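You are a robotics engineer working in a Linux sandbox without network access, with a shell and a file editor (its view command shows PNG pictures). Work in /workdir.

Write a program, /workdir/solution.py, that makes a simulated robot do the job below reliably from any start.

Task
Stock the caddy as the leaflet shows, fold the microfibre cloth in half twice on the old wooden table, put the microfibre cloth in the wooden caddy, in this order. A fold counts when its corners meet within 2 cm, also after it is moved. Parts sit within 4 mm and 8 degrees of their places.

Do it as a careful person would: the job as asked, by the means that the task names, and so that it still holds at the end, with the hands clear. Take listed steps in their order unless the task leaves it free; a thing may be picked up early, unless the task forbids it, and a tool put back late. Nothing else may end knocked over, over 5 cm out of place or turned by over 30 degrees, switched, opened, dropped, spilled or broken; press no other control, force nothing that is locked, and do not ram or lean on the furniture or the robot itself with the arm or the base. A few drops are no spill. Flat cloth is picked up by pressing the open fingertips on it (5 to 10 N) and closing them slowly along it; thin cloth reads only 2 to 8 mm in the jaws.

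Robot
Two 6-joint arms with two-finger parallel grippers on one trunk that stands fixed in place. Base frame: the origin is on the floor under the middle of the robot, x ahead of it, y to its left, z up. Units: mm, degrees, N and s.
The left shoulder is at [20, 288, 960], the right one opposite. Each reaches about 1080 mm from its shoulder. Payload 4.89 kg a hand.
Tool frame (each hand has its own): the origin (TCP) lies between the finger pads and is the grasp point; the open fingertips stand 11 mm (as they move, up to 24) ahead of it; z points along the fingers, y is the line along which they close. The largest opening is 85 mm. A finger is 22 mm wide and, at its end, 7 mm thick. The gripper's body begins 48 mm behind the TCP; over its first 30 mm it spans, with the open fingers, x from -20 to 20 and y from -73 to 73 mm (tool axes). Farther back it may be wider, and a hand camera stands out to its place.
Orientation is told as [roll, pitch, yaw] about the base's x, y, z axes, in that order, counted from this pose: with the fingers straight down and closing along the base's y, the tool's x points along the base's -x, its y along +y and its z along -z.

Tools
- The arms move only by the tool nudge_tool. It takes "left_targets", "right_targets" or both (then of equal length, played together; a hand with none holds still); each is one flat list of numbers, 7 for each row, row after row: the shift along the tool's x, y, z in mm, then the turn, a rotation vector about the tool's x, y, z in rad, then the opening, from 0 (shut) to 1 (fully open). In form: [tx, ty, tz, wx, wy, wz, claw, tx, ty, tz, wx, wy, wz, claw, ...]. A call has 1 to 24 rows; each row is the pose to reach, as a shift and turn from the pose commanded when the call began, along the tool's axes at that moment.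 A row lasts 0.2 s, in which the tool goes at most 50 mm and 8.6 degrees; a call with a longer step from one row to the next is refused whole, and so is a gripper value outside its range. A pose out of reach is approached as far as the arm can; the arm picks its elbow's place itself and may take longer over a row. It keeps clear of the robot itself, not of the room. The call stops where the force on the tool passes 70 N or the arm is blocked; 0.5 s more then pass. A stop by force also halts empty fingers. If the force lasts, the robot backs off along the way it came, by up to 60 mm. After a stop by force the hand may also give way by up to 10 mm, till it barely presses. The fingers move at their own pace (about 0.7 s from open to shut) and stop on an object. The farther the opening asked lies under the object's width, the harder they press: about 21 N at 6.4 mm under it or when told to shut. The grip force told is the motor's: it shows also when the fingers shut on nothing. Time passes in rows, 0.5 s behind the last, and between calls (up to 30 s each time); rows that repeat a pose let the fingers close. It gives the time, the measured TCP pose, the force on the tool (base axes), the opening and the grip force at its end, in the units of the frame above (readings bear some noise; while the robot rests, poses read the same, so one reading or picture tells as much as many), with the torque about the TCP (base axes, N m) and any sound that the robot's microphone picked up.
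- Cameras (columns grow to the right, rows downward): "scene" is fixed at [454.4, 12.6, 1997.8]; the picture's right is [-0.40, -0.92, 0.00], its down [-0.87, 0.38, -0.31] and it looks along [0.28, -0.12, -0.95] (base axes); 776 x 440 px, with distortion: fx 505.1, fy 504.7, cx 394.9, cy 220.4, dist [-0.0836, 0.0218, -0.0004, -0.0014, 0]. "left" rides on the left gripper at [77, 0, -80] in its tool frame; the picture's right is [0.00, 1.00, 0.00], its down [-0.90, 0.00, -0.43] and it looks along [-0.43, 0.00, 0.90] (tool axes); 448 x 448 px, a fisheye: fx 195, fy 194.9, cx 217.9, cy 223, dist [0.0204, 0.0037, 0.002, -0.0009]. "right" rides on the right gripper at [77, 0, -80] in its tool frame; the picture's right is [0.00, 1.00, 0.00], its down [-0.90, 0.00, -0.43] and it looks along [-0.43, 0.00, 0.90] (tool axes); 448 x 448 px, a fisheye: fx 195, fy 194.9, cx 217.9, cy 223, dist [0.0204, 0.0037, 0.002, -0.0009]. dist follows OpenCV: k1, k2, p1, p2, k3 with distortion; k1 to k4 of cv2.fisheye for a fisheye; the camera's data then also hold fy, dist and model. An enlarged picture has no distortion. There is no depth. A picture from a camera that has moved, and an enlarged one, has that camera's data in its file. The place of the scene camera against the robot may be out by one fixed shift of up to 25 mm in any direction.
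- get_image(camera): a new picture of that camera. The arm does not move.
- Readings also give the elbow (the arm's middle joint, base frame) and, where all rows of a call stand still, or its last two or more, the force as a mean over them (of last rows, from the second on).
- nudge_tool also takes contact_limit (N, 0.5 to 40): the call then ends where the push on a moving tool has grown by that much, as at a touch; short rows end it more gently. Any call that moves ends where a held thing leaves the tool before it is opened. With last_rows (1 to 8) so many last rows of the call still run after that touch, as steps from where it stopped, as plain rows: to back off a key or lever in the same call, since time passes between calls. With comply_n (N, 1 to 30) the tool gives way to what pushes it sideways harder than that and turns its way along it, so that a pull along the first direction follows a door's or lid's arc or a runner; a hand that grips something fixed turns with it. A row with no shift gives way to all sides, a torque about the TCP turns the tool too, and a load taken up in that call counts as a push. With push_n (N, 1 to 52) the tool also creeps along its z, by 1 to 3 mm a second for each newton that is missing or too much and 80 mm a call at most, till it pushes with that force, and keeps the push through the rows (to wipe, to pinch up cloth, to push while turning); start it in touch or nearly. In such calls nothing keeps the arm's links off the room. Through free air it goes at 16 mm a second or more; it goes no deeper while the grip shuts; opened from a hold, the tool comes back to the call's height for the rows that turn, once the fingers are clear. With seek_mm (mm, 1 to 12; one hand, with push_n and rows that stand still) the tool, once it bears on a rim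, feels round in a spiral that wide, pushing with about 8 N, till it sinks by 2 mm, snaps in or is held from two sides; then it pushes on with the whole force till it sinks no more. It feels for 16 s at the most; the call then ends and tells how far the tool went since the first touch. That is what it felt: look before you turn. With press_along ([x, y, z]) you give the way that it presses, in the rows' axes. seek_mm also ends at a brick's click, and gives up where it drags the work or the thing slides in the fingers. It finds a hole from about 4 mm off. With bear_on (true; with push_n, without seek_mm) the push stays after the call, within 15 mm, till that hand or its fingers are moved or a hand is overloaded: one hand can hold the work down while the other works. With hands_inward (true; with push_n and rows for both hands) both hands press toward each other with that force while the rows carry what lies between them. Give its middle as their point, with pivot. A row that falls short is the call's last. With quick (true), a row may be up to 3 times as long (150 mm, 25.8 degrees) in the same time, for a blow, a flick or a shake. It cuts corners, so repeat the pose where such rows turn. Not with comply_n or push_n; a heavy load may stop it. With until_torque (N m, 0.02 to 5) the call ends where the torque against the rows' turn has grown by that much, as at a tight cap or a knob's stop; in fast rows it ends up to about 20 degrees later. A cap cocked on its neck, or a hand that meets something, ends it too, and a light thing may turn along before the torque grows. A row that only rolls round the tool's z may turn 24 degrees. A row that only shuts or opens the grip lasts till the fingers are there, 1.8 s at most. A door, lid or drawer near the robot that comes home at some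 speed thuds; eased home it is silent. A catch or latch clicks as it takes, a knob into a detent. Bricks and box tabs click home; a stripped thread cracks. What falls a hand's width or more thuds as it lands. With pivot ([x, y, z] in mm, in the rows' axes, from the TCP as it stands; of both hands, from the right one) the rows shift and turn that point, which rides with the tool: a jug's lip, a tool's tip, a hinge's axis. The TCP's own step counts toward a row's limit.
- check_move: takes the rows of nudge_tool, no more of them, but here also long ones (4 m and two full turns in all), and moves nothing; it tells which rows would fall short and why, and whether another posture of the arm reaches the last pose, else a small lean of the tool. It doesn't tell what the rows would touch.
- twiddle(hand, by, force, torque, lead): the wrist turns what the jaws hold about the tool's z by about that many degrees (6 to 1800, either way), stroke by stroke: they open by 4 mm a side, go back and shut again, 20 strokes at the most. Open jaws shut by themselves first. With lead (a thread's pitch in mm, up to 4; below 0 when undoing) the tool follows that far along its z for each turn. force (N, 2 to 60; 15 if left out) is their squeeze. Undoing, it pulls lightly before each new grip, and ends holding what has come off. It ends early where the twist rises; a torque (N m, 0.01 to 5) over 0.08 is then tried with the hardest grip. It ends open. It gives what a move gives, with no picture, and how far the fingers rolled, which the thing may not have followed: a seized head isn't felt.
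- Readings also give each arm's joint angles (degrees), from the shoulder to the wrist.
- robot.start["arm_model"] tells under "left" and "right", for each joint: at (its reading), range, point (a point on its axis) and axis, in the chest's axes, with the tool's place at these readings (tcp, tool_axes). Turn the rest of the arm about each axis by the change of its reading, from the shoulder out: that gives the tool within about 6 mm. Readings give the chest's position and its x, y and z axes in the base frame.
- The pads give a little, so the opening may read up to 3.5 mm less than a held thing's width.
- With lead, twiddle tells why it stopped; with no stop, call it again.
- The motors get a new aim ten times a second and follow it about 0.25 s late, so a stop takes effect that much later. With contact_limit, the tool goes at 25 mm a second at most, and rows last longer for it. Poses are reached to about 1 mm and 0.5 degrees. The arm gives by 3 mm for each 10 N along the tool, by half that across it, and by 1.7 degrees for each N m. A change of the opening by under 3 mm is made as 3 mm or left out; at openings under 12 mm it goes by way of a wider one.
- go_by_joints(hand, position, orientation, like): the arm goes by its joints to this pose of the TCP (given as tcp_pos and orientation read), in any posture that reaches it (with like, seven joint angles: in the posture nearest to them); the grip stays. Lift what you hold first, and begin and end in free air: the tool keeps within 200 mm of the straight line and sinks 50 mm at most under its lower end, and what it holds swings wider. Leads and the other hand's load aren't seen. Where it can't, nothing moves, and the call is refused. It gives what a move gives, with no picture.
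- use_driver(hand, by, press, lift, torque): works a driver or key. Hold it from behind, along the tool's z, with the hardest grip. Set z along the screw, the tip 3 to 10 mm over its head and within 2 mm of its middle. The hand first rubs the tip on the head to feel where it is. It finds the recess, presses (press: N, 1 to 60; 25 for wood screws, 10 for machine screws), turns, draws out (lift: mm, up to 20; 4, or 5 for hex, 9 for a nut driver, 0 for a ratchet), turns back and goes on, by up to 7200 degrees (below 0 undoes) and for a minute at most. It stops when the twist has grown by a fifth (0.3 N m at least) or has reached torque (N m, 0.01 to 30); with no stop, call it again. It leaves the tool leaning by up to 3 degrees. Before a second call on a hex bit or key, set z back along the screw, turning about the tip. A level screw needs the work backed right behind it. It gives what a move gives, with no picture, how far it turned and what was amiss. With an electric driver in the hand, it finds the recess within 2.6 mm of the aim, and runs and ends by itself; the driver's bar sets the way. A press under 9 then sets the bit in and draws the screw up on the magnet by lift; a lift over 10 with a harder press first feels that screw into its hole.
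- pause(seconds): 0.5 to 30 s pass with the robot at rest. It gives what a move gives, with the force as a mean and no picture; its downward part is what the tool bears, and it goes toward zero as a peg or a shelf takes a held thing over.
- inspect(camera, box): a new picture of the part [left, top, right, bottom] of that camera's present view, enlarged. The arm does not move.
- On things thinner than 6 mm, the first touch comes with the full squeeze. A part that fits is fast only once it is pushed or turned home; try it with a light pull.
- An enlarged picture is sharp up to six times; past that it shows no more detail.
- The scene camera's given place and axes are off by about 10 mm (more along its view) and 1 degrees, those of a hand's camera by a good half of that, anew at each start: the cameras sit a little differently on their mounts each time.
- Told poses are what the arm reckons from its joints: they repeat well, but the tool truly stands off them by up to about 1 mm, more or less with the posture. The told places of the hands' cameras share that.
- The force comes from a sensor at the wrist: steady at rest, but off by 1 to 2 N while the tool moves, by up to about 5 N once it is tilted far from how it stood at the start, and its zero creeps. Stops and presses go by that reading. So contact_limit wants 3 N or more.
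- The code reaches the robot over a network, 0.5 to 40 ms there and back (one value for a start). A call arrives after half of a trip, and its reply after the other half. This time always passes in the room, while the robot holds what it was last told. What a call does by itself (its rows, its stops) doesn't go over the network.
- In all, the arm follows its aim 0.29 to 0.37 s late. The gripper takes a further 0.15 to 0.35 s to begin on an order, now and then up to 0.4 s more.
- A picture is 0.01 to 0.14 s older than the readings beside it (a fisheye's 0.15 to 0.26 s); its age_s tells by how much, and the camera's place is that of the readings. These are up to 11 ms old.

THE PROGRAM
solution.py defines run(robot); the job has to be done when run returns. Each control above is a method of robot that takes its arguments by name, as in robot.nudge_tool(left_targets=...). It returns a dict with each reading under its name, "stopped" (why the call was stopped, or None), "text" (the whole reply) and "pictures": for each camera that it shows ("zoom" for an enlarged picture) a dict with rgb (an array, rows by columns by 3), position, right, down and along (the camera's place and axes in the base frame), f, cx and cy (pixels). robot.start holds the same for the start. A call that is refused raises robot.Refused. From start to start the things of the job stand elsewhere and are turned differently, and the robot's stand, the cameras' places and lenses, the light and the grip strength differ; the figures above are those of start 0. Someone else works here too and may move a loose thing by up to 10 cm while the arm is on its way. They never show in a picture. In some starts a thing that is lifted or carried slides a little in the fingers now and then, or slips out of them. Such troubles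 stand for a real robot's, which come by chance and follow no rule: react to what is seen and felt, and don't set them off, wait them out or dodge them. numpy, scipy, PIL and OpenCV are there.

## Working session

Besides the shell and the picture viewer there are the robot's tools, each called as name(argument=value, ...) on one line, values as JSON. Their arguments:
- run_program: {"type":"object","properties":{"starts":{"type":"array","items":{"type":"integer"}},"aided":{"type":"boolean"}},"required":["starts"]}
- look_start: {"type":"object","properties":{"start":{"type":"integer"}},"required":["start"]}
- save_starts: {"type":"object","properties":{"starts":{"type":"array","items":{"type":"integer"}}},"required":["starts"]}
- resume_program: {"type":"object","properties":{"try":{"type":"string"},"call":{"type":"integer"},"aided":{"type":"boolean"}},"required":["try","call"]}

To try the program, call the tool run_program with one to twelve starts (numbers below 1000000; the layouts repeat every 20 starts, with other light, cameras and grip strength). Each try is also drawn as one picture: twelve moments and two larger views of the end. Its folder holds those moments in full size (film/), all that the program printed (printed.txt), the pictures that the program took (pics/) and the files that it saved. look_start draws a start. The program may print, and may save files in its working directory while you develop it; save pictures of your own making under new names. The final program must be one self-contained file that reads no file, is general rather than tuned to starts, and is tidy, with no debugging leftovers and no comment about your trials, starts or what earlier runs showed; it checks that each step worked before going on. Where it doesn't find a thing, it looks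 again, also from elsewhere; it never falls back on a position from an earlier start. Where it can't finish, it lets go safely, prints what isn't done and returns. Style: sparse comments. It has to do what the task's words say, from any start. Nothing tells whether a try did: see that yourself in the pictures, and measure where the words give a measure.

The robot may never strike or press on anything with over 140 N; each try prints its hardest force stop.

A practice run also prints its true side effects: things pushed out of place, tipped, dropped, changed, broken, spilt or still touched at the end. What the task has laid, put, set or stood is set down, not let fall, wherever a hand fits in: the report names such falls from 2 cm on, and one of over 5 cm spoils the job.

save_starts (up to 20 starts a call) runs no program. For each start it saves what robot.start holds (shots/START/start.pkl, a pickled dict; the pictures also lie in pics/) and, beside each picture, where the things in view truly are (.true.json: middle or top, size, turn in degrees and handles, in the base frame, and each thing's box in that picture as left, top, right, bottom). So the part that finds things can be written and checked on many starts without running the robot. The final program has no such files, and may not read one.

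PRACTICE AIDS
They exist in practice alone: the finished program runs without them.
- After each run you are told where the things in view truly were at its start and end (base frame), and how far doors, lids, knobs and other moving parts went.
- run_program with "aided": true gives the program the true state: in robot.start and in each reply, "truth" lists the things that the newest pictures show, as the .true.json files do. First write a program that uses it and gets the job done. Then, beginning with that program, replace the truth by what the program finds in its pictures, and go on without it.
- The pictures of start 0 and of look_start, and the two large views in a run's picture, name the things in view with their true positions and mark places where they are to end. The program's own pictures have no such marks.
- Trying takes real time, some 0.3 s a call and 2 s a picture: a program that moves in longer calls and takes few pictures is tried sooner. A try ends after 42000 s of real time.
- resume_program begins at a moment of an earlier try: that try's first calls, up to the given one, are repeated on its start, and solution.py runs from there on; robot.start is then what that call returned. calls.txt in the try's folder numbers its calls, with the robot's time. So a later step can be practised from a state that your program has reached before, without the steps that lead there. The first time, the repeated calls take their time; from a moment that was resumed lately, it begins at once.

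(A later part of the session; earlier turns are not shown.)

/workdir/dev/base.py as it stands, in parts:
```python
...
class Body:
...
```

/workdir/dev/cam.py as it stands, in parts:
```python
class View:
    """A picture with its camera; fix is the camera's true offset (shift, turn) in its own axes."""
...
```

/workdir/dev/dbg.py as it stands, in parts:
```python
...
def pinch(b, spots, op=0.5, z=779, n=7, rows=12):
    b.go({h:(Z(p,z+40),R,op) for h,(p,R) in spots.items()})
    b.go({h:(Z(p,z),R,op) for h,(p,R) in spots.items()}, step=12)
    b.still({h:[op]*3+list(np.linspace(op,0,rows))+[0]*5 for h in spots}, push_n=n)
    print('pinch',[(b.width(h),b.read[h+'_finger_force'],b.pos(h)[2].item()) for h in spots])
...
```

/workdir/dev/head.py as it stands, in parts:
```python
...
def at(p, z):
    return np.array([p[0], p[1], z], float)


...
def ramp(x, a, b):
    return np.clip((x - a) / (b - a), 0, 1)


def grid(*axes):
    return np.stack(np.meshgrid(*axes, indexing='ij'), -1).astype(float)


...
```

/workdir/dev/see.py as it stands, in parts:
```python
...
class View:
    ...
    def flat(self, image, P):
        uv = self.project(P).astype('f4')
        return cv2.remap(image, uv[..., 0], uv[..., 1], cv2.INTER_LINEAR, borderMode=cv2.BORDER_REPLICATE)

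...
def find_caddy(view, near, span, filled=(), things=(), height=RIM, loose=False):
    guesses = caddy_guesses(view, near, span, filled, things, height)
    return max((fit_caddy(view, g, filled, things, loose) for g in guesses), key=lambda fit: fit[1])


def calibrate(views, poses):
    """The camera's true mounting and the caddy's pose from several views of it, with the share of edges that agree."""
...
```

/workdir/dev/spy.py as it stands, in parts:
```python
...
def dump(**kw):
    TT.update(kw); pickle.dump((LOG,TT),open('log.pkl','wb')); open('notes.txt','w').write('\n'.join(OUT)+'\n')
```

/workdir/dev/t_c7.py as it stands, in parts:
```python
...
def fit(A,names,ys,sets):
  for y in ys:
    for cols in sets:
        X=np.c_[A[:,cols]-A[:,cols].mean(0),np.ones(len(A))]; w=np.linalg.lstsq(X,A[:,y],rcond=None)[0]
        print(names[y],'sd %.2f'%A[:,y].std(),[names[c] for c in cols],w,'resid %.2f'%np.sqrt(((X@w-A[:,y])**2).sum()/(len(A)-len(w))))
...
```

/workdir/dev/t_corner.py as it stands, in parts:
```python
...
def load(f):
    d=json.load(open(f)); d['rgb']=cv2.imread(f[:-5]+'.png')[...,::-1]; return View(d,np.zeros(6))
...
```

```bash
cd /workdir && cat dev/scene.py dev/body.py; for f in t_c10 t_c6 t_c7 t_corner mk_cloth rep2 j82 j81; do echo "## $f"; cat dev/$f.py; done; cat dev/spy.py dev/e12.py dev/opt.py
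```

```text
class Caddy:
    def __init__(self, pose):
        self.pose = np.array(pose, float)
        self.top, self.frame = caddy_frame(self.pose)

    def point(self, x, y, z):
        return at(self.top + self.frame @ [x, y, 0], z)

    def seated(self, kind):
        return Thing(kind, self.point(*kind.hole[:2], FLOOR))

    def ground(self, P):
        """The height of the wood under the points, with the holes taken as closed."""
        x, y = np.moveaxis((P - self.top) @ self.frame, -1, 0)[:2]
        within = (x > -154) & (x < 45) & (np.abs(y) < 97)
        return np.where(within, FLOOR, np.where((np.abs(x) < 160) & (np.abs(y) < 103), RIM, TABLE))

    def blocks(self, eye, P, grow=0.0):
        hit = np.zeros(P.shape[:-1], bool)
        for z in (RIM - 1, RIM - 9, RIM - 17):
            t = (eye[2] - z) / np.maximum(eye[2] - P[..., 2:], 1)
            hit |= (P[..., 2] < z - grow) & (self.ground(eye + t * (P - eye)) > z)
        return hit

    def cloud(self):
        P = caddy_edges(())[0]
        P = np.vstack([P, P - 13 * UP, grid(np.arange(50, 160, 9), np.arange(-99, 100, 9), [0]).reshape(-1, 3)])
        return at(self.top, RIM) + P @ self.frame.T


def page(across, up):
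    """Points of the leaflet's front page, from the middle of its footprint."""
    across, up = np.broadcast_arrays(np.asarray(across, float), np.asarray(up, float))
    return np.stack([96 * up - 88, 210 * across, 265 * up], -1).reshape(-1, 3)


def find_leaflet(views, near):
    """The middle and the turn of the leaflet that stands behind the caddy, and a rating."""
    t = np.linspace(0, 1, 9)
    inner = np.vstack([page(1.9 * t - 0.95, 0.03), page(-0.965, 0.8 * t), page(0.965, 0.8 * t)])
    outer = np.vstack([page(1.9 * t - 0.95, 0.0) - [14, 0, 0], page(-1.07, 0.8 * t), page(1.07, 0.8 * t)])
    feet = near + grid(np.arange(220, 560, 8), np.arange(-160, 480, 8), [0]).reshape(-1, 3)
    best = -1.0, None, None
    for yaw in range(-27, 28, 3):
        total, count = np.zeros((2, len(feet)))
        for view in views:
            A, B = (feet[:, None] + P @ turn(yaw).T for P in (inner, outer))
            seen = view.sees(A[:, 1::3]).repeat(3, 1)
            a, b = (view.flat(view.tint('pale'), P) for P in (A, B))
            total += (seen * view.shows('white', A) * np.tanh((a - b) / 0.08)).sum(1)
            count += seen.sum(1)
        rating = total / (count + 15)
        if rating.max() > best[0]:
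            best = rating.max(), feet[rating.argmax()], yaw
    return best[1], best[2], best[0]


def leaflet_cloud(foot, yaw):
    front = page(*np.meshgrid(np.linspace(-1.02, 1.02, 36), np.linspace(0, 1, 24))) - [5, 0, 0]
    return foot + np.vstack([front, front[np.abs(front[:, 1]) > 205] * [-1, 1, 1]]) @ turn(yaw).T


def find_edge(views, caddy):
    """The x of the table's near edge, and a rating."""
    xs = np.arange(caddy.top[0] - 420, caddy.top[0] - 140)
    G = grid(xs, caddy.top[1] + np.arange(-160, 480, 8), [TABLE])[:, :, 0]
    total, count = np.zeros((2, len(xs)))
    for view in views:
        seen = view.sees(G, [caddy])
        near, far = (sum(view.flat(view.tone[..., 0], G + [s * d, 0, 0]) for d in (2, 5, 9)) / 3 for s in (-1, 1))
        total += (seen * np.tanh((far - near) / 2)).sum(1)
        count += seen.sum(1)
    rating = gaussian_filter1d(total / (count + 20), 2)
    return float(xs[rating.argmax()]), rating.max()


def find_cloth(view, near, things):
    """The cloth's outline, and the share of it that is in plain view."""
    steps = np.arange(-330, 331)
    G = grid(near[0] + steps, near[1] + steps, [TABLE + 8])[:, :, 0]
    blue = view.flat(view.tone[..., 2] - view.tone[..., 0], G)
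    seen = cv2.resize(view.sees(G[::4, ::4], things).astype('u1'), blue.shape, interpolation=cv2.INTER_NEAREST)
    sure = (view.flat(view.tint('blue'), G) > 0.7) & (seen > 0)
    if sure.sum() < 3000:
        return None, 0.0
    mask = view.flat(cv2.dilate(view.tint('blue'), np.ones((5, 5))), G) > 0.8
    mask &= blue > 0.3 * np.median(blue[sure]) - 0.3
    mask = cv2.morphologyEx(mask.astype('u1') * seen, cv2.MORPH_OPEN, np.ones((5, 5), 'u1'))
    contours = [c[:, 0] for c in cv2.findContours(mask, cv2.RETR_EXTERNAL, cv2.CHAIN_APPROX_NONE)[0]
                if cv2.contourArea(c) > 3000]
    if not contours:
        return None, 0.0
    j, i = max(contours, key=lambda c: cv2.contourArea(c) * np.exp(-np.linalg.norm(c.mean(0) - 330) / 150)).T
    return G[i, j], cv2.erode(seen, np.ones((9, 9), 'u1'), borderValue=0)[i, j].mean()


def layer_ends(view, patch):
    """Where the layers of a hanging cloth end along a patch's second axis (0.5 mm cells), first and last layer."""
    red, _, blue = cv2.split(cv2.GaussianBlur(view.flat(view.tone, patch), (0, 0), 1))
    tint = (blue - red) / (blue + red + 1)
    mask = cv2.morphologyEx((tint > np.median(tint[:, :20]) + 0.07).astype('u1'), cv2.MORPH_OPEN, np.ones((5, 5)))
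    ends = np.where(mask.any(1), mask.argmax(1) / 2, 99)
    level = np.flatnonzero((maximum_filter(ends, 7) + maximum_filter(-ends, 7) < 3) & (ends < ends.min() + 18))
    return ends[level[[0, -1]]] if ends.min() > 3 and len(level) and 30 < np.ptp(level) < 160 else None


class Patch:
    """A four-cornered piece of cloth. corners: near left, near right, far right, far left."""

    def __init__(self, outline):
        points = outline[:, :2].astype('f4')
        yaw = (cv2.minAreaRect(points)[2] + 45) % 90 - 45
        ways = np.array([[-1, 1, 0], [-1, -1, 0], [1, -1, 0], [1, 1, 0]]) @ turn(yaw).T
        reach = outline @ ways.T
        self.corners = nl, nr, fr, fl = np.array([outline[r > r.max() - 2.5].mean(0) for r in reach.T])
        self.outline, self.middle = outline, self.corners.mean(0)
        self.yaw = heading(fr + fl - nr - nl)
        self.frame = turn(self.yaw)
        self.sides = np.linalg.norm(self.corners - np.roll(self.corners, -1, 0), axis=1)
        self.size = np.array([self.sides[1::2].mean(), self.sides[::2].mean()])
        self.area = cv2.contourArea(points)


PARK = (420, 520, 1080), tool(), 1


class Body:
    """The two arms and the right hand's camera."""

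    def __init__(self, robot):
        self.robot = robot
        self.read = dict(robot.start)
        self.claw = {h: min(1.0, self.width(h) / 85) for h in HANDS}
        self.fix = np.zeros(6)
        pic, p, R = robot.start['pictures']['right'], self.pos('right'), self.rot('right')
        self.lens = dict(pic, **{k: R.T @ pic[k] for k in ('right', 'down', 'along')},
                         position=R.T @ (pic['position'] - p))

    def pos(self, h):
        return np.array(self.read[h + '_tcp_pos'], float)

    def rot(self, h):
        roll, pitch, yaw = self.read[h + '_orientation']
        return tool(yaw, pitch, roll)

    def width(self, h):
        return self.read[h + '_gripper_width']

    def nudge(self, **args):
        """Returns why the call ended early, or None."""
        reply = self.robot.nudge_tool(**args)
        self.read.update(reply)
        return reply['stopped'] or next((key for key in reply if 'out of reach' in key), None)

    def play(self, paths, **options):
        """paths: for each hand a list of (position, rotation, opening)."""
        bases = {h: (self.pos(h), self.rot(h)) for h in paths}
        for i in range(0, len(next(iter(paths.values()))), 24):
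            args = {}
            for h, path in paths.items():
                (p0, R0), rows = bases[h], path[i:i + 24]
                args[h + '_targets'] = [float(v) for p, R, claw in rows
                                        for v in (*(p - p0) @ R0, *rotvec(R0.T @ R), np.clip(claw, 0, 1))]
                bases[h], self.claw[h] = rows[-1][:2], rows[-1][2]
            stopped = self.nudge(**args, **options)
            if stopped:
                return stopped
        return None

    def go(self, *stops, step=42.0, hold=0, **options):
        """Each stop gives (position, rotation, opening) for the hands that move; what is None or left out stays."""
        paths = {h: [(self.pos(h), self.rot(h), self.claw[h])] for h in stops[0]}
        for stop in stops:
            ways, count = {}, 1
            for h, path in paths.items():
                p, R, claw = (old if new is None else new for old, new in zip(path[-1], (*stop[h], None, None)))
                pose, length, angle = way(h, *path[-1][:2], p, R)
                ways[h] = pose, claw
                count = max(count, int(np.ceil(max(length / step, angle / 7.8))))
            for h, (pose, claw) in ways.items():
                paths[h] += [(*pose(t), claw) for t in np.arange(1, count + 1) / count]
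        return self.play({h: path[1:] + path[-1:] * hold for h, path in paths.items()}, **options)

    def still(self, claws, **options):
        for h, rows in claws.items():
            self.claw[h] = rows[-1]
        return self.nudge(**{h + '_targets': [float(v) for claw in rows for v in (0, 0, 0, 0, 0, 0, claw)]
                             for h, rows in claws.items()}, **options)

    def view_from(self, p, R, width):
        """What the right hand's camera would cover with the hand at this pose."""
        pic = dict(self.lens, **{k: R @ self.lens[k] for k in ('right', 'down', 'along')},
                   position=p + R @ self.lens['position'])
        return View(pic, self.fix, (p, R, width))

    def left_hand(self):
        return Boxes(self.pos('left'), self.rot('left'), hand_boxes(self.width('left')))

    def look(self, points=None):
        """A picture from the right hand, enlarged round the points where the lens allows."""
        hand = self.pos('right'), self.rot('right'), self.width('right')
        if points is not None:
            view = self.view_from(*hand)
            uv = view.project(points)
            middle, half = (uv.min(0) + uv.max(0)) / 2, max(np.ptp(uv, axis=0).max() / 2 + 8, 45)
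            if half < 125 and np.linalg.norm(np.abs(middle - view.c) + half) < 215:
                box = [float(v) for v in (*(middle - half), *(middle + half))]
                return View(self.robot.inspect(camera='right', box=box)['pictures']['zoom'], self.fix, hand)
        return View(self.robot.get_image(camera='right')['pictures']['right'], self.fix, hand)

    def look_from(self, eye, R):
        p = np.array(eye, float) - R @ self.lens['position']
        while not reachable('right', p, R, 15) and p[0] > 450:
            p -= 15 * unit(at(p - BASES['right'], 0))
        return self.look_with(p, R)

    def look_with(self, p, R):
        """A picture with the open hand at a pose; where the straight way falls short, it goes nearer the arm's base."""
        if self.go({'right': (p, R, 1)}, hold=2) and np.linalg.norm(p - self.pos('right')) > 30:
            here = self.pos('right')
            nearer = at(here + 150 * unit(at(BASES['right'] - here, 0)), max(here[2], 980))
            self.go({'right': (nearer,)})
            self.go({'right': (None, R)}, {'right': (p, R, 1)}, hold=2)
        return self.look()
## t_c10
exec(open('/workdir/dev/t_c7.py').read().split("if __name__")[0])
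rows=[];ims=[];keep=[]
for f in sorted(sum((glob.glob(f'/workdir/runs/{r}_start*/log.pkl') for r in ('037','038','043','048','052')),[])):
    LOG,TT=pickle.load(open(f,'rb')); L=open(f[:-7]+'notes.txt').read().split('\n'); strip=None; roll=0
    for i,l in enumerate(L):
        if ' laid ' in l: roll=float(l.split('laid')[1].split()[0])
        if ' cloth ' in l and i+2<len(L) and 'seen' in L[i+1]:
            true=np.array([list(map(float,q.split(','))) for q in L[i+2].split()[1:5]])
            mx=int(L[i+2].split('max')[1]); v=list(map(float,re.findall(r'-?\d+\.\d*',l)))
            if 300<mx<360: strip=true,np.array(v[1:4]),v[4],int(l.split()[0])
            elif mx<60 and strip:
                t,mid,yaw,n=strip; R=turn(yaw-0.1); p=mid+turn(yaw)@[-10,-3,0]
                e=next((e for e in LOG if e['n']>n and e['p'][2]<800),None)
                if e is None: break
                q=(t-p)@R; res=(true[0]-true[3])@turn(v[4]); o=e['left'][1]; RL=tool(o[2],o[1],o[0])
                rows.append([q[2:,0].mean(),((e['p']-p)@R)[0],((e['left'][0]-p)@R)[0],np.degrees(e['R'][2,1]),np.degrees(RL[2,1]),roll,res[0],res[1]])
                keep.append(dict(e=e,fix=TT['fix'],true=t,p=p,R=R,row=rows[-1]))
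                V=View(e['pic'],TT['fix']); G=at(p,762)+grid(np.arange(30,-100,-1),np.arange(-200,200,1),[0])[:,:,0][...,[1,0,2]]@R.T
                ims.append(V.flat(V.rgb,G)[...,::-1]); break
A=np.array(rows); print(len(A),A.mean(0),A.std(0)); pickle.dump(keep,open('/workdir/dev/strip.pkl','wb'))
fit(A,'topmid rx lx rt lt roll X Y'.split(),(6,7),([0],[0,1],[0,1,2],[0,3,4],[0,1,2,3,4,5]))
cv2.imwrite('/workdir/pics/m.png',np.vstack([np.hstack(ims[i:i+4]) for i in range(0,len(ims)//4*4,4)][:5]))
## t_c6
import pickle,sys,numpy as np,cv2,os
sys.path.insert(0,'/workdir/bak')
from solution_081 import *
np.set_printoptions(precision=2,suppress=True,linewidth=170)
C=pickle.load(open('/workdir/dev/cloth.pkl','rb'))
if 'outline' not in C[0]:
    for c in C:
        v=View(c['pic'],c['fix'],c['hand']); c['outline'],c['plain']=find_cloth(v,c['true'].mean(0),[])
    pickle.dump(C,open('/workdir/dev/cloth.pkl','wb'))
def sharp(view,corners,z,span,image=None):
    out=[]
    for i,c in enumerate(corners):
        c=at(c,z); ways=[unit(at(corners[(i+k)%4],z)-c) for k in (1,-1)]
        s=np.arange(8,span,1.5)
        q=np.zeros(4)
        def pts(q): return np.vstack([c+[q[0],q[1],0]+np.outer(s,turn(a)@w) for a,w in zip(q[2:],ways)])
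        T=np.repeat(ways,len(s),0)
        for reach in (3,1.5):
            f,n,st=view.edges(pts(q),T,reach,image); w=ramp(st,.03,.15)
            q=solve(lambda q:np.r_[w*view.misfit(pts(q),f,n),.15*q[2:]],q,.4)
        out.append(c+[q[0],q[1],0])
    return np.array(out)
for span,mode in ((50,0),(90,0),(50,1)):
  E=[];F=[];E0=[];seen=set()
  for c in C:
    t=c['true']; mx=cdist(t,t).max(); v=View(c['pic'],c['fix'],c['hand'])
    if c['outline'] is None or mx<300: continue
    P=Patch(c['outline'])
    if apart(v.eye,P.middle)>60 or (c['run'],mx>400) in seen: continue
    im=None if mode==0 else np.ascontiguousarray(v.tone[...,0])
    if mx>400 and np.abs(P.corners-t)[:,:2].max()<12:
        E.append((sharp(v,P.corners,756,span,im)-t)[:,:2]); E0.append((P.corners-t)[:,:2])
    elif mx<360 and np.abs(P.corners[2]-t[2])[:2].max()<14:
        k=sharp(v,P.corners,762,span,im); k2=sharp(v,P.corners,756,span,im); F.append([k[2,0]-t[2,0],k2[1,0]-t[0,0],k[2,0]-(t[1,0]+t[2,0])/2,P.middle[0]-(t[1,0]+t[2,0])/2])
    else: continue
    seen.add((c['run'],mx>400))
  E=np.array(E);F=np.array(F);E0=np.array(E0)
  print('span',span,mode,len(E),len(F))
  for name,e in (('old',E0),('new',E)):
    print(name,'mean',e.mean(0).ravel(),'sd',e.std(0).ravel()); print('   common',e.mean(1).std(0),'own',(e-e.mean(1,keepdims=True)).std(0).ravel(),'nearmid/farmid',e[:,:2,1].mean(1).std(),e[:,2:,1].mean(1).std())
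  print('strip',F.mean(0),F.std(0))
## t_c7
import re,glob,numpy as np,sys,pickle,json,cv2
sys.path.insert(0,'/workdir/bak')
from solution_081 import *
np.set_printoptions(precision=2,suppress=True,linewidth=170)
def fit(A,names,ys,sets):
  for y in ys:
    for cols in sets:
        X=np.c_[A[:,cols]-A[:,cols].mean(0),np.ones(len(A))]; w=np.linalg.lstsq(X,A[:,y],rcond=None)[0]
        print(names[y],'sd %.2f'%A[:,y].std(),[names[c] for c in cols],w,'resid %.2f'%np.sqrt(((X@w-A[:,y])**2).sum()/(len(A)-len(w))))
if __name__=='__main__':
  rows=[]
  for d in sorted(sum((glob.glob(f'/workdir/runs/{r}_start*') for r in ('037','038','043','048','052')),[])):
    L=open(d+'/notes.txt').read().split('\n'); roll=0
    for i,l in enumerate(L):
        if ' laid ' in l: roll=float(l.split('laid')[1].split()[0])
        if ' cloth ' in l and i+2<len(L) and 'seen' in L[i+1]:
            true=np.array([list(map(float,q.split(','))) for q in L[i+2].split()[1:5]])
            mx=int(L[i+2].split('max')[1]); v=list(map(float,re.findall(r'-?\d+\.\d*',l)))
            if mx<60:
                res=(true[0]-true[3])@turn(v[4]); r2=(true[0]-true[2])@turn(v[4]); rows.append([*v[5:9],v[4],roll,res[0],res[1],r2[0]]); break
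  A=np.array(rows); print(len(A),A.mean(0),A.std(0))
  fit(A,'near right far left yaw roll X Y X3'.split(),(6,7,8),([1],[1,3],[1,5],[0,1,2,3],[0,1,2,3,4,5]))
## t_corner
import re,glob,json,numpy as np,io,contextlib,sys,cv2,pickle
sys.path.insert(0,'/workdir/bak')
from solution_081 import *
np.set_printoptions(precision=1,suppress=True,linewidth=170)
def load(f):
    d=json.load(open(f)); d['rgb']=cv2.imread(f[:-5]+'.png')[...,::-1]; return View(d,np.zeros(6))
D=[]
for f in sorted(glob.glob('/workdir/dev/j[6-9][0-9].py')):
    n=int(re.findall(r'j(\d+)',f)[0]); g={'__name__':'x'}
    if n<61: continue
    with contextlib.redirect_stdout(io.StringIO()): exec(open(f).read(),g)
    for s,(c,i,k) in g['R'].items():
        k=(np.array(k,float)-[c[0],c[1],0])@turn(c[2]+90)
        D.append(dict(n=n,s=s,k=k))
K=np.array([d['k'] for d in D])
if __name__=='__main__':
    print(len(K))
    for a in range(4):
        for b in range(a+1,4):
            d=K[:,a]-K[:,b]; h=np.linalg.norm(d[:,:2],axis=1); s=np.linalg.norm(d,axis=1)
            print(a,b,'mean',d.mean(0),'sd',d.std(0),'corr xy %.2f'%np.corrcoef(d[:,0],d[:,1])[0,1],'plan',np.sort(h)[-4:],'3D',np.sort(s)[-4:])
    X=(K-K.mean(1,keepdims=True))[:,:,:2].reshape(len(K),8); u,s,vt=np.linalg.svd(X-X.mean(0),full_matrices=False)
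    for i in range(5): print('mode',i,vt[i]*s[i]/np.sqrt(len(K)))
## mk_cloth
import pickle,glob,numpy as np
out=[]
for f in sorted(sum((glob.glob(f'/workdir/runs/{r}_start*/log.pkl') for r in ('022','023','027','037','038','043','048','052')),[])):
    try: LOG,TT=pickle.load(open(f,'rb'))
    except Exception as e: print(f,e); continue
    for e in LOG:
        if any(n[0]=='cloth' for n in e.get('notes',[])) and e['truth']:
            t=[t for t in e['truth'] if 'cloth' in t['name']]; c=[t for t in e['truth'] if t['name']=='wooden caddy' and 'centre' in t]
            if t: out.append(dict(run=f.split('/')[-2],pic=e['pic'],hand=(e['p'],e['R'],e['w']),fix=TT['fix'],true=np.array(t[0]['own_corners'],float),caddy=c))
pickle.dump(out,open('/workdir/dev/cloth.pkl','wb')); print(len(out))
## rep2
import sys,glob,re
for d in sorted(glob.glob(f'/workdir/runs/{sys.argv[1]}_start*'),key=lambda d:int(d.split('start')[1])):
    L=open(d+'/notes.txt').read().split('\n'); print('##',d.split('_')[-1]); last=None
    for i,l in enumerate(L):
        if re.search('RETRY|STOP|heard|reach|Error',l): print('  ',l[:130])
        elif re.search(' (ends|laid) ',l): print('     ',re.sub(r'L4 \[.*?\] ','',l[10:]))
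        elif ' pinch ' in l and last and int(last.split('max')[1])<100: print('      pinch',re.findall(r'\((\d+\.\d)',l))
        elif '  true ' in l:
            if l!=last and int(l.split('max')[1])<100:
                c=[list(map(int,q.split(','))) for q in l.split()[1:5]]; print('      LIES',' '.join('%d,%d'%(q[0]-c[3][0],q[1]-c[3][1]) for q in c[:3]),l.split()[-1])
            last=l
## j82
import numpy as np
exec(open('/workdir/dev/j28.py').read().split("\nR={")[0])
R={752:([648,-145,-90],[[767,-202,786],[771,-87,782],[724,-146,812],[717,-221,807],[785,-145,815],[717,-68,809]],[[509,-212,768],[521,-215,777],[520,-218,759],[516,-214,764]]),
753:([654,-129,-90],[[774,-186,786],[775,-71,782],[730,-130,812],[723,-205,807],[791,-127,815],[722,-52,809]],[[516,-201,770],[527,-206,777],[523,-204,759],[521,-198,764]]),
754:([731,-183,-88],[[854,-235,786],[850,-121,782],[808,-180,812],[803,-256,807],[870,-177,815],[797,-104,809]],[[592,-261,769],[604,-266,777],[599,-262,759],[598,-258,765]]),
755:([641,-94,-90],[[761,-151,786],[762,-35,782],[717,-94,812],[710,-170,807],[778,-93,815],[709,-18,809]],[[505,-169,769],[516,-170,777],[512,-167,759],[509,-166,764]]),
756:([661,-150,-94],[[778,-217,786],[788,-101,782],[737,-156,812],[725,-232,807],[798,-159,815],[735,-79,809]],[[517,-216,767],[527,-216,777],[530,-215,759],[522,-209,763]]),
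757:([696,-102,-90],[[815,-160,786],[817,-44,782],[771,-102,812],[764,-178,807],[833,-102,815],[764,-27,809]],[[559,-179,768],[570,-180,777],[569,-178,759],[564,-174,764]]),
758:([766,-142,-88],[[888,-195,786],[885,-81,782],[842,-139,812],[838,-215,807],[903,-136,815],[832,-63,809]],[[631,-217,768],[644,-220,777],[641,-219,759],[638,-217,764]]),
759:([761,-95,-91],[[880,-155,786],[886,-40,782],[838,-96,812],[828,-173,807],[900,-97,815],[832,-20,809]],[[617,-165,765],[626,-170,776],[636,-174,759],[626,-160,763]]),
760:([730,-178,-90],[[850,-236,786],[853,-121,782],[807,-179,812],[798,-255,807],[868,-178,815],[799,-102,809]],[[584,-244,767],[594,-248,777],[599,-251,759],[590,-239,763]]),
761:([698,-45,-90],[[818,-104,786],[821,12,782],[774,-46,812],[766,-122,807],[836,-44,815],[766,30,809]],[[559,-120,767],[569,-119,777],[572,-119,759],[566,-115,763]]),
762:([630,-246,-91],[[748,-305,786],[752,-191,782],[705,-248,812],[696,-323,807],[768,-247,815],[700,-172,809]],[[492,-312,769],[509,-321,777],[501,-319,759],[499,-311,765]]),
763:([667,-183,-93],[[785,-246,786],[793,-132,782],[744,-187,812],[732,-262,807],[805,-189,815],[740,-110,809]],[[526,-248,767],[537,-250,777],[539,-252,759],[532,-244,763]])}
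for s,(c,i,k) in R.items(): show(s,k); seats(s,np.array(c,float),i)
## j81
import numpy as np
exec(open('/workdir/dev/j28.py').read().split("\nR={")[0])
R={740:([730,-177,-90],[[850,-235,786],[852,-119,782],[805,-177,812],[798,-253,807],[868,-177,815],[799,-101,809]],[[589,-249,766],[599,-253,776],[606,-253,759],[596,-240,762]]),
741:([698,-45,-90],[[818,-103,786],[819,12,782],[774,-46,812],[766,-121,807],[835,-44,815],[767,30,809]],[[561,-122,768],[573,-120,777],[572,-118,759],[569,-120,764]]),
742:([630,-246,-91],[[750,-306,786],[752,-191,782],[706,-248,812],[697,-324,807],[768,-248,815],[701,-172,809]],[[492,-315,768],[505,-318,777],[500,-313,759],[495,-309,764]]),
743:([668,-184,-92],[[786,-247,786],[793,-131,782],[744,-187,812],[735,-263,807],[806,-189,815],[739,-111,809]],[[527,-256,766],[538,-256,776],[543,-258,759],[536,-254,763]]),
744:([690,-135,-87],[[813,-187,786],[809,-72,782],[767,-131,812],[763,-208,807],[827,-127,815],[755,-56,809]],[[554,-219,767],[569,-221,776],[570,-219,759],[566,-220,764]]),
745:([679,-143,-90],[[800,-201,786],[801,-86,782],[755,-143,812],[747,-218,807],[816,-141,815],[747,-66,809]],[[541,-214,769],[553,-220,777],[550,-220,759],[547,-215,764]]),
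746:([722,-184,-87],[[845,-236,786],[842,-119,782],[798,-180,812],[796,-256,807],[860,-176,815],[788,-104,809]],[[584,-258,768],[595,-261,777],[597,-261,759],[590,-253,764]]),
747:([748,-131,-89],[[869,-185,786],[869,-71,782],[824,-130,812],[819,-205,807],[886,-126,815],[815,-53,809]],[[612,-203,768],[623,-207,777],[624,-211,759],[618,-203,764]]),
748:([687,-43,-90],[[807,-102,786],[810,14,782],[764,-42,812],[756,-120,807],[825,-43,815],[757,32,809]],[[548,-117,766],[561,-115,776],[563,-113,759],[558,-113,764]]),
749:([632,-157,-90],[[752,-215,786],[754,-100,782],[708,-158,812],[701,-233,807],[770,-158,815],[701,-82,809]],[[496,-234,767],[510,-235,776],[512,-234,759],[504,-232,763]]),
750:([647,-142,-94],[[764,-206,786],[772,-91,782],[724,-146,812],[711,-221,807],[784,-150,815],[722,-69,809]],[[503,-198,768],[513,-204,777],[516,-208,759],[510,-197,764]]),
751:([634,-137,-91],[[753,-199,786],[758,-83,782],[710,-140,812],[701,-215,807],[772,-140,815],[704,-64,809]],[[511,-200,766],[519,-197,776],[525,-190,759],[519,-192,764]])}
for s,(c,i,k) in R.items(): show(s,k); seats(s,np.array(c,float),i)

# ---- development only ----
import pickle, time, traceback
np.set_printoptions(precision=1, suppress=True, linewidth=200)
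LOG=[]; TT={}; TAG=['']; OUT=[]; CLOCK=[0]; NCALL=[0]
def say(*a):
    OUT.append(f'{NCALL[0]:3d} {CLOCK[0]:5.0f} '+' '.join(f'{x:.2f}' if isinstance(x,(float,np.floating)) else str(x) for x in a))
def true_of(kind):
    return ([t for (n,top),t in TT.items() if not top and n.endswith(kind.name)]+[None])[0]
def corners():
    t=TT.get(('microfibre cloth',False))
    if not t: return ''
    c=np.array(t['own_corners']); c=c[np.argsort(c[:,2])]; D=np.linalg.norm((c[:,None]-c[None])[...,:2],axis=2)
    return ' '.join('%d,%d,%d'%tuple(q) for q in c)+' max%d'%D.max()
SPY=[]
def note(*a,thing=None,caddy=None,cloth=None,hang=False):
    a=list(a)
    if hang and SPY and 'truth' in SPY[0].start:
        for cam in ('right','left','scene'):
            t=[t for t in SPY[0].r.get_image(camera=cam)['truth'] if 'cloth' in t['name']]; NCALL[0]+=1
            if t: c=np.array(t[0]['own_corners'])[[2,3,0,1]]; a+=['L4',c[3],'|',' '.join('%d,%d,%d'%tuple(q) for q in (c-c[3])[:3])]; break
    if cloth is not None: a+=['\n        seen',' '.join('%d,%d'%tuple(q[:2].round()) for q in cloth.corners),'\n        true',corners()]
    if thing is not None:
        t=true_of(thing.kind); a+=[thing.middle,'tilt',round(float(np.degrees(np.arccos(np.clip(thing.axis[2],-1,1)))),1)]
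        if t: a+=['err',thing.middle-t['centre'],t['tilt']]
    if caddy is not None:
        t=TT.get(('wooden caddy',False)); a+=[caddy]
        if t: a+=['err',caddy[:3]-[*t['centre'][:2],t['yaw']+90]]
    if LOG: LOG[-1].setdefault('notes',[]).append(list(map(str,a[:3]))); LOG[-1]['tag']=LOG[-1]['tag'] or ' '.join(map(str,a[:2]))
    say(*a)
class Spy:
    def __init__(s, robot):
        SPY[:]=[s]; s.r=robot; s.start=robot.start; s.Refused=robot.Refused; s.last=dict(robot.start); s.note(robot.start)
    def note(s, r):
        CLOCK[0]=r.get('clock',CLOCK[0])
        for t in r.get('truth') or []:
            k=t['name'],'top' in t; old=TT.get(k); TT[k]=t
            if old and 'cloth' not in t['name'] and 'centre' in t and old['centre'][2]<812 and t['centre'][2]<812 and np.linalg.norm(np.subtract(old['centre'],t['centre']))>4: say('   TRUTH moved',t['name'],old['centre'],t['centre'],t.get('tilt'))
        if 'clock' in r and 'right_tcp_pos' in r: s.last=r
        if r.get('stopped') and 'as much as was asked' not in r['stopped']: say('   STOP', r['stopped'][:110], r.get('right_tcp_pos'))
        for k in r:
            if 'heard' in k or 'reach' in k: say('   ', k, r[k])
    def __getattr__(s, name):
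        def call(**kw):
            r=getattr(s.r,name)(**kw); NCALL[0]+=1; s.note(r)
            if name in('get_image','inspect'):
                L=s.last; o=L['right_orientation']
                LOG.append(dict(tag=TAG[0],t=L['clock'],n=NCALL[0],pic=next(iter(r['pictures'].values())),p=np.array(L['right_tcp_pos']),R=tool(o[2],o[1],o[0]),w=L['right_gripper_width'],truth=r.get('truth'),left=(L['left_tcp_pos'],L['left_orientation'])))
            return r
        return call
def dump(**kw):
    TT.update(kw); pickle.dump((LOG,TT),open('log.pkl','wb')); open('notes.txt','w').write('\n'.join(OUT)+'\n')
TUNE={}
_run=run; _B=Bench
class Bench(_B):
    def __init__(s,b): super().__init__(b); BENCH.append(s)
BENCH=[]
if not STOCK: Stocker.stock=lambda s,k:None; Stocker.check=lambda s:None
def run(robot):
    t0=time.process_time()
    try: _run(Spy(robot)); print(corners())
    except Exception: say(traceback.format_exc()); print(traceback.format_exc()[-300:])
    say('cpu',time.process_time()-t0)
    dump(fix=BENCH[0].body.fix,pose=BENCH[0].caddy.pose,tune=TUNE)
STOCK=True
```

```bash
cd /workdir && cat > dev/t_c11.py <<'E'
exec(open('/workdir/dev/t_c7.py').read().split("if __name__")[0])
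K=pickle.load(open('/workdir/dev/strip.pkl','rb'))
def ends(V,p,R,ys,z,level=0.5):
    out=[]
    for s in (1,-1):
        xs=np.arange(135,195,0.5)
        G=at(p,z)+grid(s*xs,ys,[0])[:,:,0]@R.T
        red,_,blue=cv2.split(V.flat(V.tone,G)); t=(blue-red)/(blue+red+1)
        a,b=np.median(t[:15]),np.median(t[-15:])
        u=ramp(t,b+(level-.25)*(a-b),b+(level+.25)*(a-b))
        out.append(s*(135+np.median(u.sum(0))/2))
    return out
if __name__=='__main__':
  for ys in (np.arange(-68,-50,2),np.arange(-64,-30,2)):
   for level in (.4,.6):
    rows=[]
    for k in K:
        V=View(k['e']['pic'],k['fix']); f,n=ends(V,k['p'],k['R'],ys,762,level)
        t=[t for t in k['e']['truth'] if 'cloth' in t['name']][0]; c=np.array(t['own_corners'],float); c=c[np.argsort(c[:,2])]; q=(c-k['p'])@k['R']
        r=k['row']; rows.append([f,n,q[2:,0].max(),q[2:,0].min(),q[:2,0].max(),q[:2,0].min(),r[0],r[5],r[6],r[7]])
    A=np.array(rows); print(A.mean(0),A.std(0),sep='\n')
    print('far-true',(A[:,0]-A[:,2]).std(),'far-mid',(A[:,0]-A[:,6]).std(),'mid-mid',((A[:,0]+A[:,1])/2-A[:,6]).std())
    fit(A,'f n tf tn bf bn topmid roll X Y'.split(),(8,),([7],[0,7],[0,1,7],[6,7],[2,3,4,5,7]))
E
python dev/t_c11.py
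```

```text
[ 170.21 -153.42  168.22 -151.95  160.73 -159.78    8.15    2.35    1.5     0.79]
[1.49 2.07 1.64 1.49 1.52 1.61 1.55 6.51 3.77 4.37]
far-true 1.7418189094041874 far-mid 1.6582962751326773 mid-mid 0.8916792234856038
X sd 3.77 ['roll'] [-0.01  1.5 ] resid 3.90
X sd 3.77 ['f', 'roll'] [-1.3  -0.08  1.5 ] resid 3.44
X sd 3.77 ['f', 'n', 'roll'] [-1.59 -1.2  -0.12  1.5 ] resid 2.34
X sd 3.77 ['topmid', 'roll'] [-2.06 -0.12  1.5 ] resid 2.26
X sd 3.77 ['tf', 'tn', 'bf', 'bn', 'roll'] [ 0.16 -2.48 -1.76  2.09 -0.14  1.5 ] resid 1.89
[ 168.86 -152.32  168.22 -151.95  160.73 -159.78    8.15    2.35    1.5     0.79]
[1.46 2.04 1.64 1.49 1.52 1.61 1.55 6.51 3.77 4.37]
far-true 1.765751765106463 far-mid 1.6795859801709938 mid-mid 0.9095023752224342
X sd 3.77 ['roll'] [-0.01  1.5 ] resid 3.90
X sd 3.77 ['f', 'roll'] [-1.24 -0.08  1.5 ] resid 3.52
X sd 3.77 ['f', 'n', 'roll'] [-1.66 -1.27 -0.12  1.5 ] resid 2.36
X sd 3.77 ['topmid', 'roll'] [-2.06 -0.12  1.5 ] resid 2.26
X sd 3.77 ['tf', 'tn', 'bf', 'bn', 'roll'] [ 0.16 -2.48 -1.76  2.09 -0.14  1.5 ] resid 1.89
[ 169.59 -152.1   168.22 -151.95  160.73 -159.78    8.15    2.35    1.5     0.79]
[1.43 1.95 1.64 1.49 1.52 1.61 1.55 6.51 3.77 4.37]
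far-true 1.8389697567830874 far-mid 1.7464210555296231 mid-mid 0.9087974579989411
X sd 3.77 ['roll'] [-0.01  1.5 ] resid 3.90
X sd 3.77 ['f', 'roll'] [-1.15 -0.07  1.5 ] resid 3.60
X sd 3.77 ['f', 'n', 'roll'] [-1.76 -1.44 -0.13  1.5 ] resid 2.29
X sd 3.77 ['topmid', 'roll'] [-2.06 -0.12  1.5 ] resid 2.26
X sd 3.77 ['tf', 'tn', 'bf', 'bn', 'roll'] [ 0.16 -2.48 -1.76  2.09 -0.14  1.5 ] resid 1.89
[ 168.1  -150.85  168.22 -151.95  160.73 -159.78    8.15    2.35    1.5     0.79]
[1.36 1.81 1.64 1.49 1.52 1.61 1.55 6.51 3.77 4.37]
far-true 1.832902774652064 far-mid 1.7444467929872967 mid-mid 0.9541520729610329
X sd 3.77 ['roll'] [-0.01  1.5 ] resid 3.90
X sd 3.77 ['f', 'roll'] [-1.11 -0.06  1.5 ] resid 3.67
X sd 3.77 ['f', 'n', 'roll'] [-1.9  -1.61 -0.13  1.5 ] resid 2.32
X sd 3.77 ['topmid', 'roll'] [-2.06 -0.12  1.5 ] resid 2.26
X sd 3.77 ['tf', 'tn', 'bf', 'bn', 'roll'] [ 0.16 -2.48 -1.76  2.09 -0.14  1.5 ] resid 1.89
```

```bash
cd /workdir && cat dev/t_corner2.py; sed -n 1,60p dev/bench.py; cat dev/replay.py; ls runs/082_start759/pics | head -12; df -h /workdir | tail -1
```

```text
exec(open('/workdir/dev/t_corner.py').read().split("if __name__")[0])
out=[]
for d in D:
    fs=sorted(glob.glob(f"/workdir/runs/{d['n']:03d}_start{d['s']}/pics/*.json"))
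    if len(fs)<20: continue
    Z=[f for f in fs if 'zoom' in f and abs(json.load(open(f))['position'][2]-1055)<3 and json.load(open(f))['position'][1]>-90][-3:]
    Z=[f for f in Z if int(f.split('/')[-1][:3])>150]
    d['hang']=[];d['ends']=[]
    for f in Z[-2:]:
        v=load(f); tcp=v.eye+[0,77,-80]
        patch=tcp+grid(np.arange(-60,60,.5),np.arange(-55,20,.5),[-145])[:,:,0]
        e=layer_ends(v,patch); d['ends'].append(np.nan if e is None else e[0]-e[1]); d['hang'].append(f)
    d['roll']=np.degrees(np.arcsin(json.load(open(fs[-2]))['right'][2])); d['fs']=fs; d['nz']=len(Z)
    out.append(d)
pickle.dump(out,open('/workdir/dev/corner.pkl','wb'))
out.sort(key=lambda d:(d['k'][2]-d['k'][1])[0])
for d in out:
    k=d['k']; print(d['s'],d['nz'],'ends',np.array(d['ends']),'roll %5.1f'%d['roll'],' vs top: bottom',(k[2]-k[1])[:2],'L2',(k[3]-k[1])[:2],'L3',(k[0]-k[1])[:2])
ims=[]
for d in out[:6]+out[-6:]:
    im=np.vstack([cv2.resize(cv2.imread(f[:-5]+'.png'),(266,266),interpolation=cv2.INTER_AREA)[60:] for f in d['hang']])
    cv2.putText(im,'%d %+d r%d'%(d['s'],(d['k'][2]-d['k'][1])[0],d['roll']),(4,18),0,.6,(0,255,255),2); ims.append(im)
cv2.imwrite('/workdir/pics/m.png',np.vstack([np.hstack(ims[:6]),np.hstack(ims[6:])]))


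class Bench:
    """What stands where on the table, kept up to date from the pictures."""

    def __init__(self, body):
        self.body = body
        self.loose, self.filled = {}, []
        self.caddy = self.leaflet = self.edge = None

    def things(self, but=None):
        return [t for t in [*self.loose.values(), *map(self.caddy.seated, self.filled)] if t.kind is not but]

    def obstacles(self, but=None):
        return np.vstack([self.leaflet] + [t.cloud() for t in self.things(but)])

    def places(self):
        return {None: self.caddy.top, **{t.kind: t.foot for t in self.things()}}

    def changed(self, places):
        return any(kind not in places or np.linalg.norm(p - places[kind]) > 7 for kind, p in self.places().items())

    def survey(self):
        """Finds the caddy, learns from it how the camera truly sits, and then finds the rest."""
        body = self.body
        body.go({'left': PARK})
        for eye in ((690, -250, 1170), (640, -90, 1170), (760, -300, 1150), (600, -200, 1120)):
            body.fix = np.zeros(6)
            views = [body.look_from(eye, tool())]
            pose, rating = find_caddy(views[0], eye, 300, loose=True)
            if rating < 0.4:
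                continue
            for dx, dy, z, yaw, pitch in ((60, -170, 1050, 0, 0), (40, -80, 1070, 80, 0), (-10, -40, 1040, 140, -15),
                                          (40, 60, 1040, -80, 0), (-90, 100, 1110, 10, -25)):
                views.append(body.look_from((pose[0] + dx, pose[1] + dy, z), tool(yaw, pitch)))
            poses = [find_caddy(view, pose, 30, height=pose[3], loose=True)[0] for view in views]
            body.fix, pose, agree = calibrate(views, poses)
            self.caddy = Caddy(pose)
            foot, yaw, seen = find_leaflet([views[0], views[-1]], at(pose, TABLE))
            self.leaflet = leaflet_cloud(foot, yaw)
            self.edge, sharp = find_edge(views, self.caddy)
            note('survey', body.fix / MOUNT, pose, agree, seen, sharp)
            if agree > 0.7 and abs(pose[3] - RIM) < 4 and seen > 0.25 and sharp > 0.35:
                for kind in KINDS:
                    self.locate(views, kind, at(pose, 0) + [60, -120, 0], 380, 0.2)
                return
        raise Failed('the caddy, the leaflet and the table could not be made out')

    def locate(self, views, kind, near, span, least, stood=True, may_lie=True):
        """Looks for an item within span of a point, and notes where it is."""
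        others, seat = [self.caddy, *self.things(kind)], self.caddy.seated(kind)
        steps = np.arange(-span, span + 1, 5)
        spots = grid(near[0] + steps, near[1] + steps, [0]).reshape(-1, 3)
        spots = spots[spots[:, 0] > self.edge]
        spots[:, 2] = self.caddy.ground(spots)
        marks = spots[:, None] + grid([-12, 0, 12], [-12, 0, 12], [12, 35]).reshape(-1, 3)
        hint = np.mean([(view.shows(kind.parts[0][3], marks) * view.inside(view.project(marks))).max(1)
                        for view in views], 0)
        spots = spots[(hint > 0.3) | (apart(spots, near) < 20)]
        thing, rating = best_thing(views, kind, [(spots, UP)], others)
"""Offline views of an unaided run: Run(name).view(n)"""
import os,glob,json; os.environ['PARTS']='head geo see items scene body bench stock'
exec(open('/workdir/dev/lib.py').read())
class Run:
    def __init__(s,name):
        s.d=f'/workdir/runs/{name}/pics/'; st=pickle.load(open(f"/workdir/shots/{name.split('start')[1]}/start.pkl",'rb'))
        s.body=Body(type('R',(),{'start':st})); s.fix=np.zeros(6)
        s.names=sorted(os.path.basename(f)[:-5] for f in glob.glob(s.d+'*.json') if 'right' in f or 'zoom' in f)
    def view(s,n,w=85):
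        f=s.d+[x for x in s.names if int(x[:3])==n][0]; pic=json.load(open(f+'.json')); pic['rgb']=cv2.imread(f+'.png')[...,::-1].copy()
        L=s.body.lens; A=np.array([pic[k] for k in('right','down','along')]).T; B=np.array([L[k] for k in('right','down','along')]).T
        R=Rot.from_matrix(A@B.T).as_matrix(); p=np.array(pic['position'])-R@L['position']
        if 'zoom' not in f: pic=dict(L,**pic)
        return View(pic,s.fix,(p,R,w))
    def calibrate(s):
        views=[s.view(int(x[:3])) for x in s.names[1:7]]
        pose,rating=find_caddy(views[0],(690,-250,1170),300,loose=True)
        poses=[find_caddy(v,pose,30,height=pose[3],loose=True)[0] for v in views]
        s.fix,s.pose,agree=calibrate(views,poses); print('calib',s.fix,s.pose,agree)
note=lambda *a,**k:None
000_left.json
000_left.png
000_right.json
000_right.png
000_scene.json
000_scene.png
003_right.json
003_right.png
006_right.json
006_right.png
008_right.json
008_right.png
/dev/vda        252G  8.4G   73G  11% /
```

```bash
cd /workdir && cat > dev/mk_pinch.py <<'E'
exec(open('/workdir/dev/t_c7.py').read().split("if __name__")[0])
from multiprocessing import Pool
cv2.setNumThreads(1)
D=pickle.load(open('/workdir/dev/corner.pkl','rb'))
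st=pickle.load(open('/workdir/shots/0/start.pkl','rb')); L=Body(type('R',(),{'start':st})).lens
def load(f,fix,w=85):
    pic=json.load(open(f)); pic['rgb']=cv2.imread(f[:-5]+'.png')[...,::-1].copy()
    A=np.array([pic[k] for k in('right','down','along')]).T; B=np.array([L[k] for k in('right','down','along')]).T
    R=Rot.from_matrix(A@B.T).as_matrix(); p=np.array(pic['position'])-R@L['position']
    return View(pic,fix,(p,R,w))
def job(d):
    fs=[f for f in d['fs'] if 'right' in f]
    views=[load(f,np.zeros(6)) for f in fs[1:7]]
    pose,rating=find_caddy(views[0],(690,-250,1170),300,loose=True)
    poses=[find_caddy(v,pose,30,height=pose[3],loose=True)[0] for v in views]
    d['fix'],d['pose'],d['agree']=calibrate(views,poses)
    d['low']=[]
    for a,f in zip(fs,fs[1:]):
        p=json.load(open(f))['position']
        if p[2]<905 and p[1]>-50 and json.load(open(a))['position'][2]>1100: d['low'].append((a,f))
    return d
if __name__=='__main__':
    with Pool(2) as P: D=P.map(job,D)
    pickle.dump(D,open('/workdir/dev/pinch.pkl','wb')); print([(len(d['low']),round(d['agree'],1)) for d in D if len(d['low'])!=3 or d['agree']<.7],len(D))
E
OMP_NUM_THREADS=1 python dev/mk_pinch.py
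```

```text
[(4, np.float64(0.8))] 46
```

```bash
cd /workdir && cat > dev/t_c12.py <<'E'
exec(open('/workdir/dev/mk_pinch.py').read().split("def job")[0])
D=pickle.load(open('/workdir/dev/pinch.pkl','rb'))
def ends(V,xs,z,level=0.5):
    p,R,_=V.hand; out=[]
    for s in (1,-1):
        G=at(p,z)+grid(xs,s*np.arange(135,195,0.5),[0])[:,:,0]@R.T; G[...,2]=z
        red,_,blue=cv2.split(V.flat(V.tone,G)); t=(blue-red)/(blue+red+1)
        a,b=np.median(t[:,:15]),np.median(t[:,-15:])
        u=ramp(t,b+(level-.25)*(a-b),b+(level+.25)*(a-b))
        out.append(s*(135+np.median(u.sum(1))/2))
    return out
rows=[];ims=[]
for d in D:
    if len(d['low'])!=3 or len(d['ends'])!=2: continue
    V=load(d['low'][0][1],d['fix']); l,r=ends(V,np.arange(-20,20,2),756)
    if len(ims)<12:
        p,R,_=V.hand; ims.append(V.flat(V.rgb,at(p,756)+grid(np.arange(-160,60),np.arange(-200,200),[0])[:,:,0]@R.T)[...,::-1])
    V=load(d['low'][1][1],d['fix']); n,f=ends(V,np.arange(-30,5,2),762)
    k=d['k']; r1,r2=(0 if np.isnan(e) else np.clip(4*(e-5),-25,25) for e in d['ends']); r2=min(r2,0)
    rows.append([(l+r)/2,l-r,-(f+n)/2,n-f,r1,r2,*(k[2]-k[1])[:2],*(k[0]-k[2])[:2],*(k[0]-k[1])[:2],*(k[3]-k[2])[:2],d['s']])
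A=np.array(rows); names='m1 w1 m2 w2 r1 r2 X Y x02 y02 x01 y01 x32 y32'.split()
if __name__=='__main__':
    print(len(A),A.mean(0),A.std(0),sep='\n')
    fit(A,names,range(6,14),([2],[0,2],[0,2,4,5],[0,1,2,3,4,5]))
    print(A[np.isin(A[:,-1],(759,762,760,740,667))])
    cv2.imwrite('/workdir/pics/m.png',np.vstack([np.hstack(ims[i:i+4]) for i in range(0,12,4)]))
E
python dev/t_c12.py
```

```text
44
[  4.98 321.61   9.28 320.4   -2.36  -6.82   0.71   0.91 -12.06   1.21 -11.36   2.12  -5.54   4.41 717.41]
[ 1.19  2.45  1.33  2.96 12.86  7.7   3.94  2.51  3.31  4.54  1.34  3.27  2.52  5.07 34.64]
X sd 3.94 ['m2'] [-1.79  0.71] resid 3.22
X sd 3.94 ['m1', 'm2'] [-0.04 -1.79  0.71] resid 3.25
X sd 3.94 ['m1', 'm2', 'r1', 'r2'] [-0.68 -2.21 -0.13 -0.11  0.71] resid 2.65
X sd 3.94 ['m1', 'w1', 'm2', 'w2', 'r1', 'r2'] [-0.8  -0.21 -2.22  0.21 -0.13 -0.1   0.71] resid 2.71
Y sd 2.51 ['m2'] [0.51 0.91] resid 2.47
Y sd 2.51 ['m1', 'm2'] [0.87 0.46 0.91] resid 2.26
Y sd 2.51 ['m1', 'm2', 'r1', 'r2'] [ 0.49  0.33  0.07 -0.23  0.91] resid 1.56
Y sd 2.51 ['m1', 'w1', 'm2', 'w2', 'r1', 'r2'] [ 0.46  0.12  0.34 -0.03  0.07 -0.24  0.91] resid 1.59
x02 sd 3.31 ['m2'] [  1.4  -12.06] resid 2.80
x02 sd 3.31 ['m1', 'm2'] [ -0.04   1.41 -12.06] resid 2.83
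x02 sd 3.31 ['m1', 'm2', 'r1', 'r2'] [  0.52   1.78   0.12   0.1  -12.06] resid 2.26
x02 sd 3.31 ['m1', 'w1', 'm2', 'w2', 'r1', 'r2'] [  0.69   0.29   1.8   -0.3    0.12   0.09 -12.06] resid 2.30
y02 sd 4.54 ['m2'] [-0.75  1.21] resid 4.54
y02 sd 4.54 ['m1', 'm2'] [-2.69 -0.58  1.21] resid 3.19
y02 sd 4.54 ['m1', 'm2', 'r1', 'r2'] [-1.92 -0.16  0.04  0.27  1.21] resid 2.44
y02 sd 4.54 ['m1', 'w1', 'm2', 'w2', 'r1', 'r2'] [-1.72  0.03 -0.17 -0.18  0.04  0.27  1.21] resid 2.47
x01 sd 1.34 ['m2'] [ -0.39 -11.36] resid 1.27
x01 sd 1.34 ['m1', 'm2'] [ -0.09  -0.38 -11.36] resid 1.28
x01 sd 1.34 ['m1', 'm2', 'r1', 'r2'] [ -0.16  -0.43  -0.01  -0.02 -11.36] resid 1.30
x01 sd 1.34 ['m1', 'w1', 'm2', 'w2', 'r1', 'r2'] [ -0.11   0.09  -0.42  -0.09  -0.01  -0.02 -11.36] resid 1.33
y01 sd 3.27 ['m2'] [-0.24  2.12] resid 3.33
y01 sd 3.27 ['m1', 'm2'] [-1.82 -0.12  2.12] resid 2.52
y01 sd 3.27 ['m1', 'm2', 'r1', 'r2'] [-1.43  0.17  0.11  0.03  2.12] resid 2.10
y01 sd 3.27 ['m1', 'w1', 'm2', 'w2', 'r1', 'r2'] [-1.27  0.15  0.17 -0.21  0.11  0.03  2.12] resid 2.14
x32 sd 2.52 ['m2'] [ 0.91 -5.54] resid 2.27
x32 sd 2.52 ['m1', 'm2'] [-0.09  0.91 -5.54] resid 2.29
x32 sd 2.52 ['m1', 'm2', 'r1', 'r2'] [ 0.14  1.08  0.06  0.03 -5.54] resid 2.20
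x32 sd 2.52 ['m1', 'w1', 'm2', 'w2', 'r1', 'r2'] [ 0.37  0.19  1.08 -0.3   0.05  0.02 -5.54] resid 2.21
y32 sd 5.07 ['m2'] [-1.54  4.41] resid 4.75
y32 sd 5.07 ['m1', 'm2'] [-2.29 -1.39  4.41] resid 3.90
y32 sd 5.07 ['m1', 'm2', 'r1', 'r2'] [-1.96 -1.19  0.05  0.08  4.41] resid 3.88
y32 sd 5.07 ['m1', 'w1', 'm2', 'w2', 'r1', 'r2'] [-1.86  0.22 -1.18 -0.2   0.05  0.07  4.41] resid 3.98
[[  4.06 326.5    7.58 325.09   2.     0.     7.     0.   -17.     4.   -10.     4.   -10.    13.   740.  ]
 [  3.6  321.27   7.93 320.95 -14.     0.    10.07  -3.82 -19.15   8.67  -9.09   4.84 -10.24  13.82 759.  ]
 [  4.5  323.52  10.28 321.24 -10.     0.     5.    -3.   -15.     7.   -10.     4.    -9.    12.   760.  ]]
```

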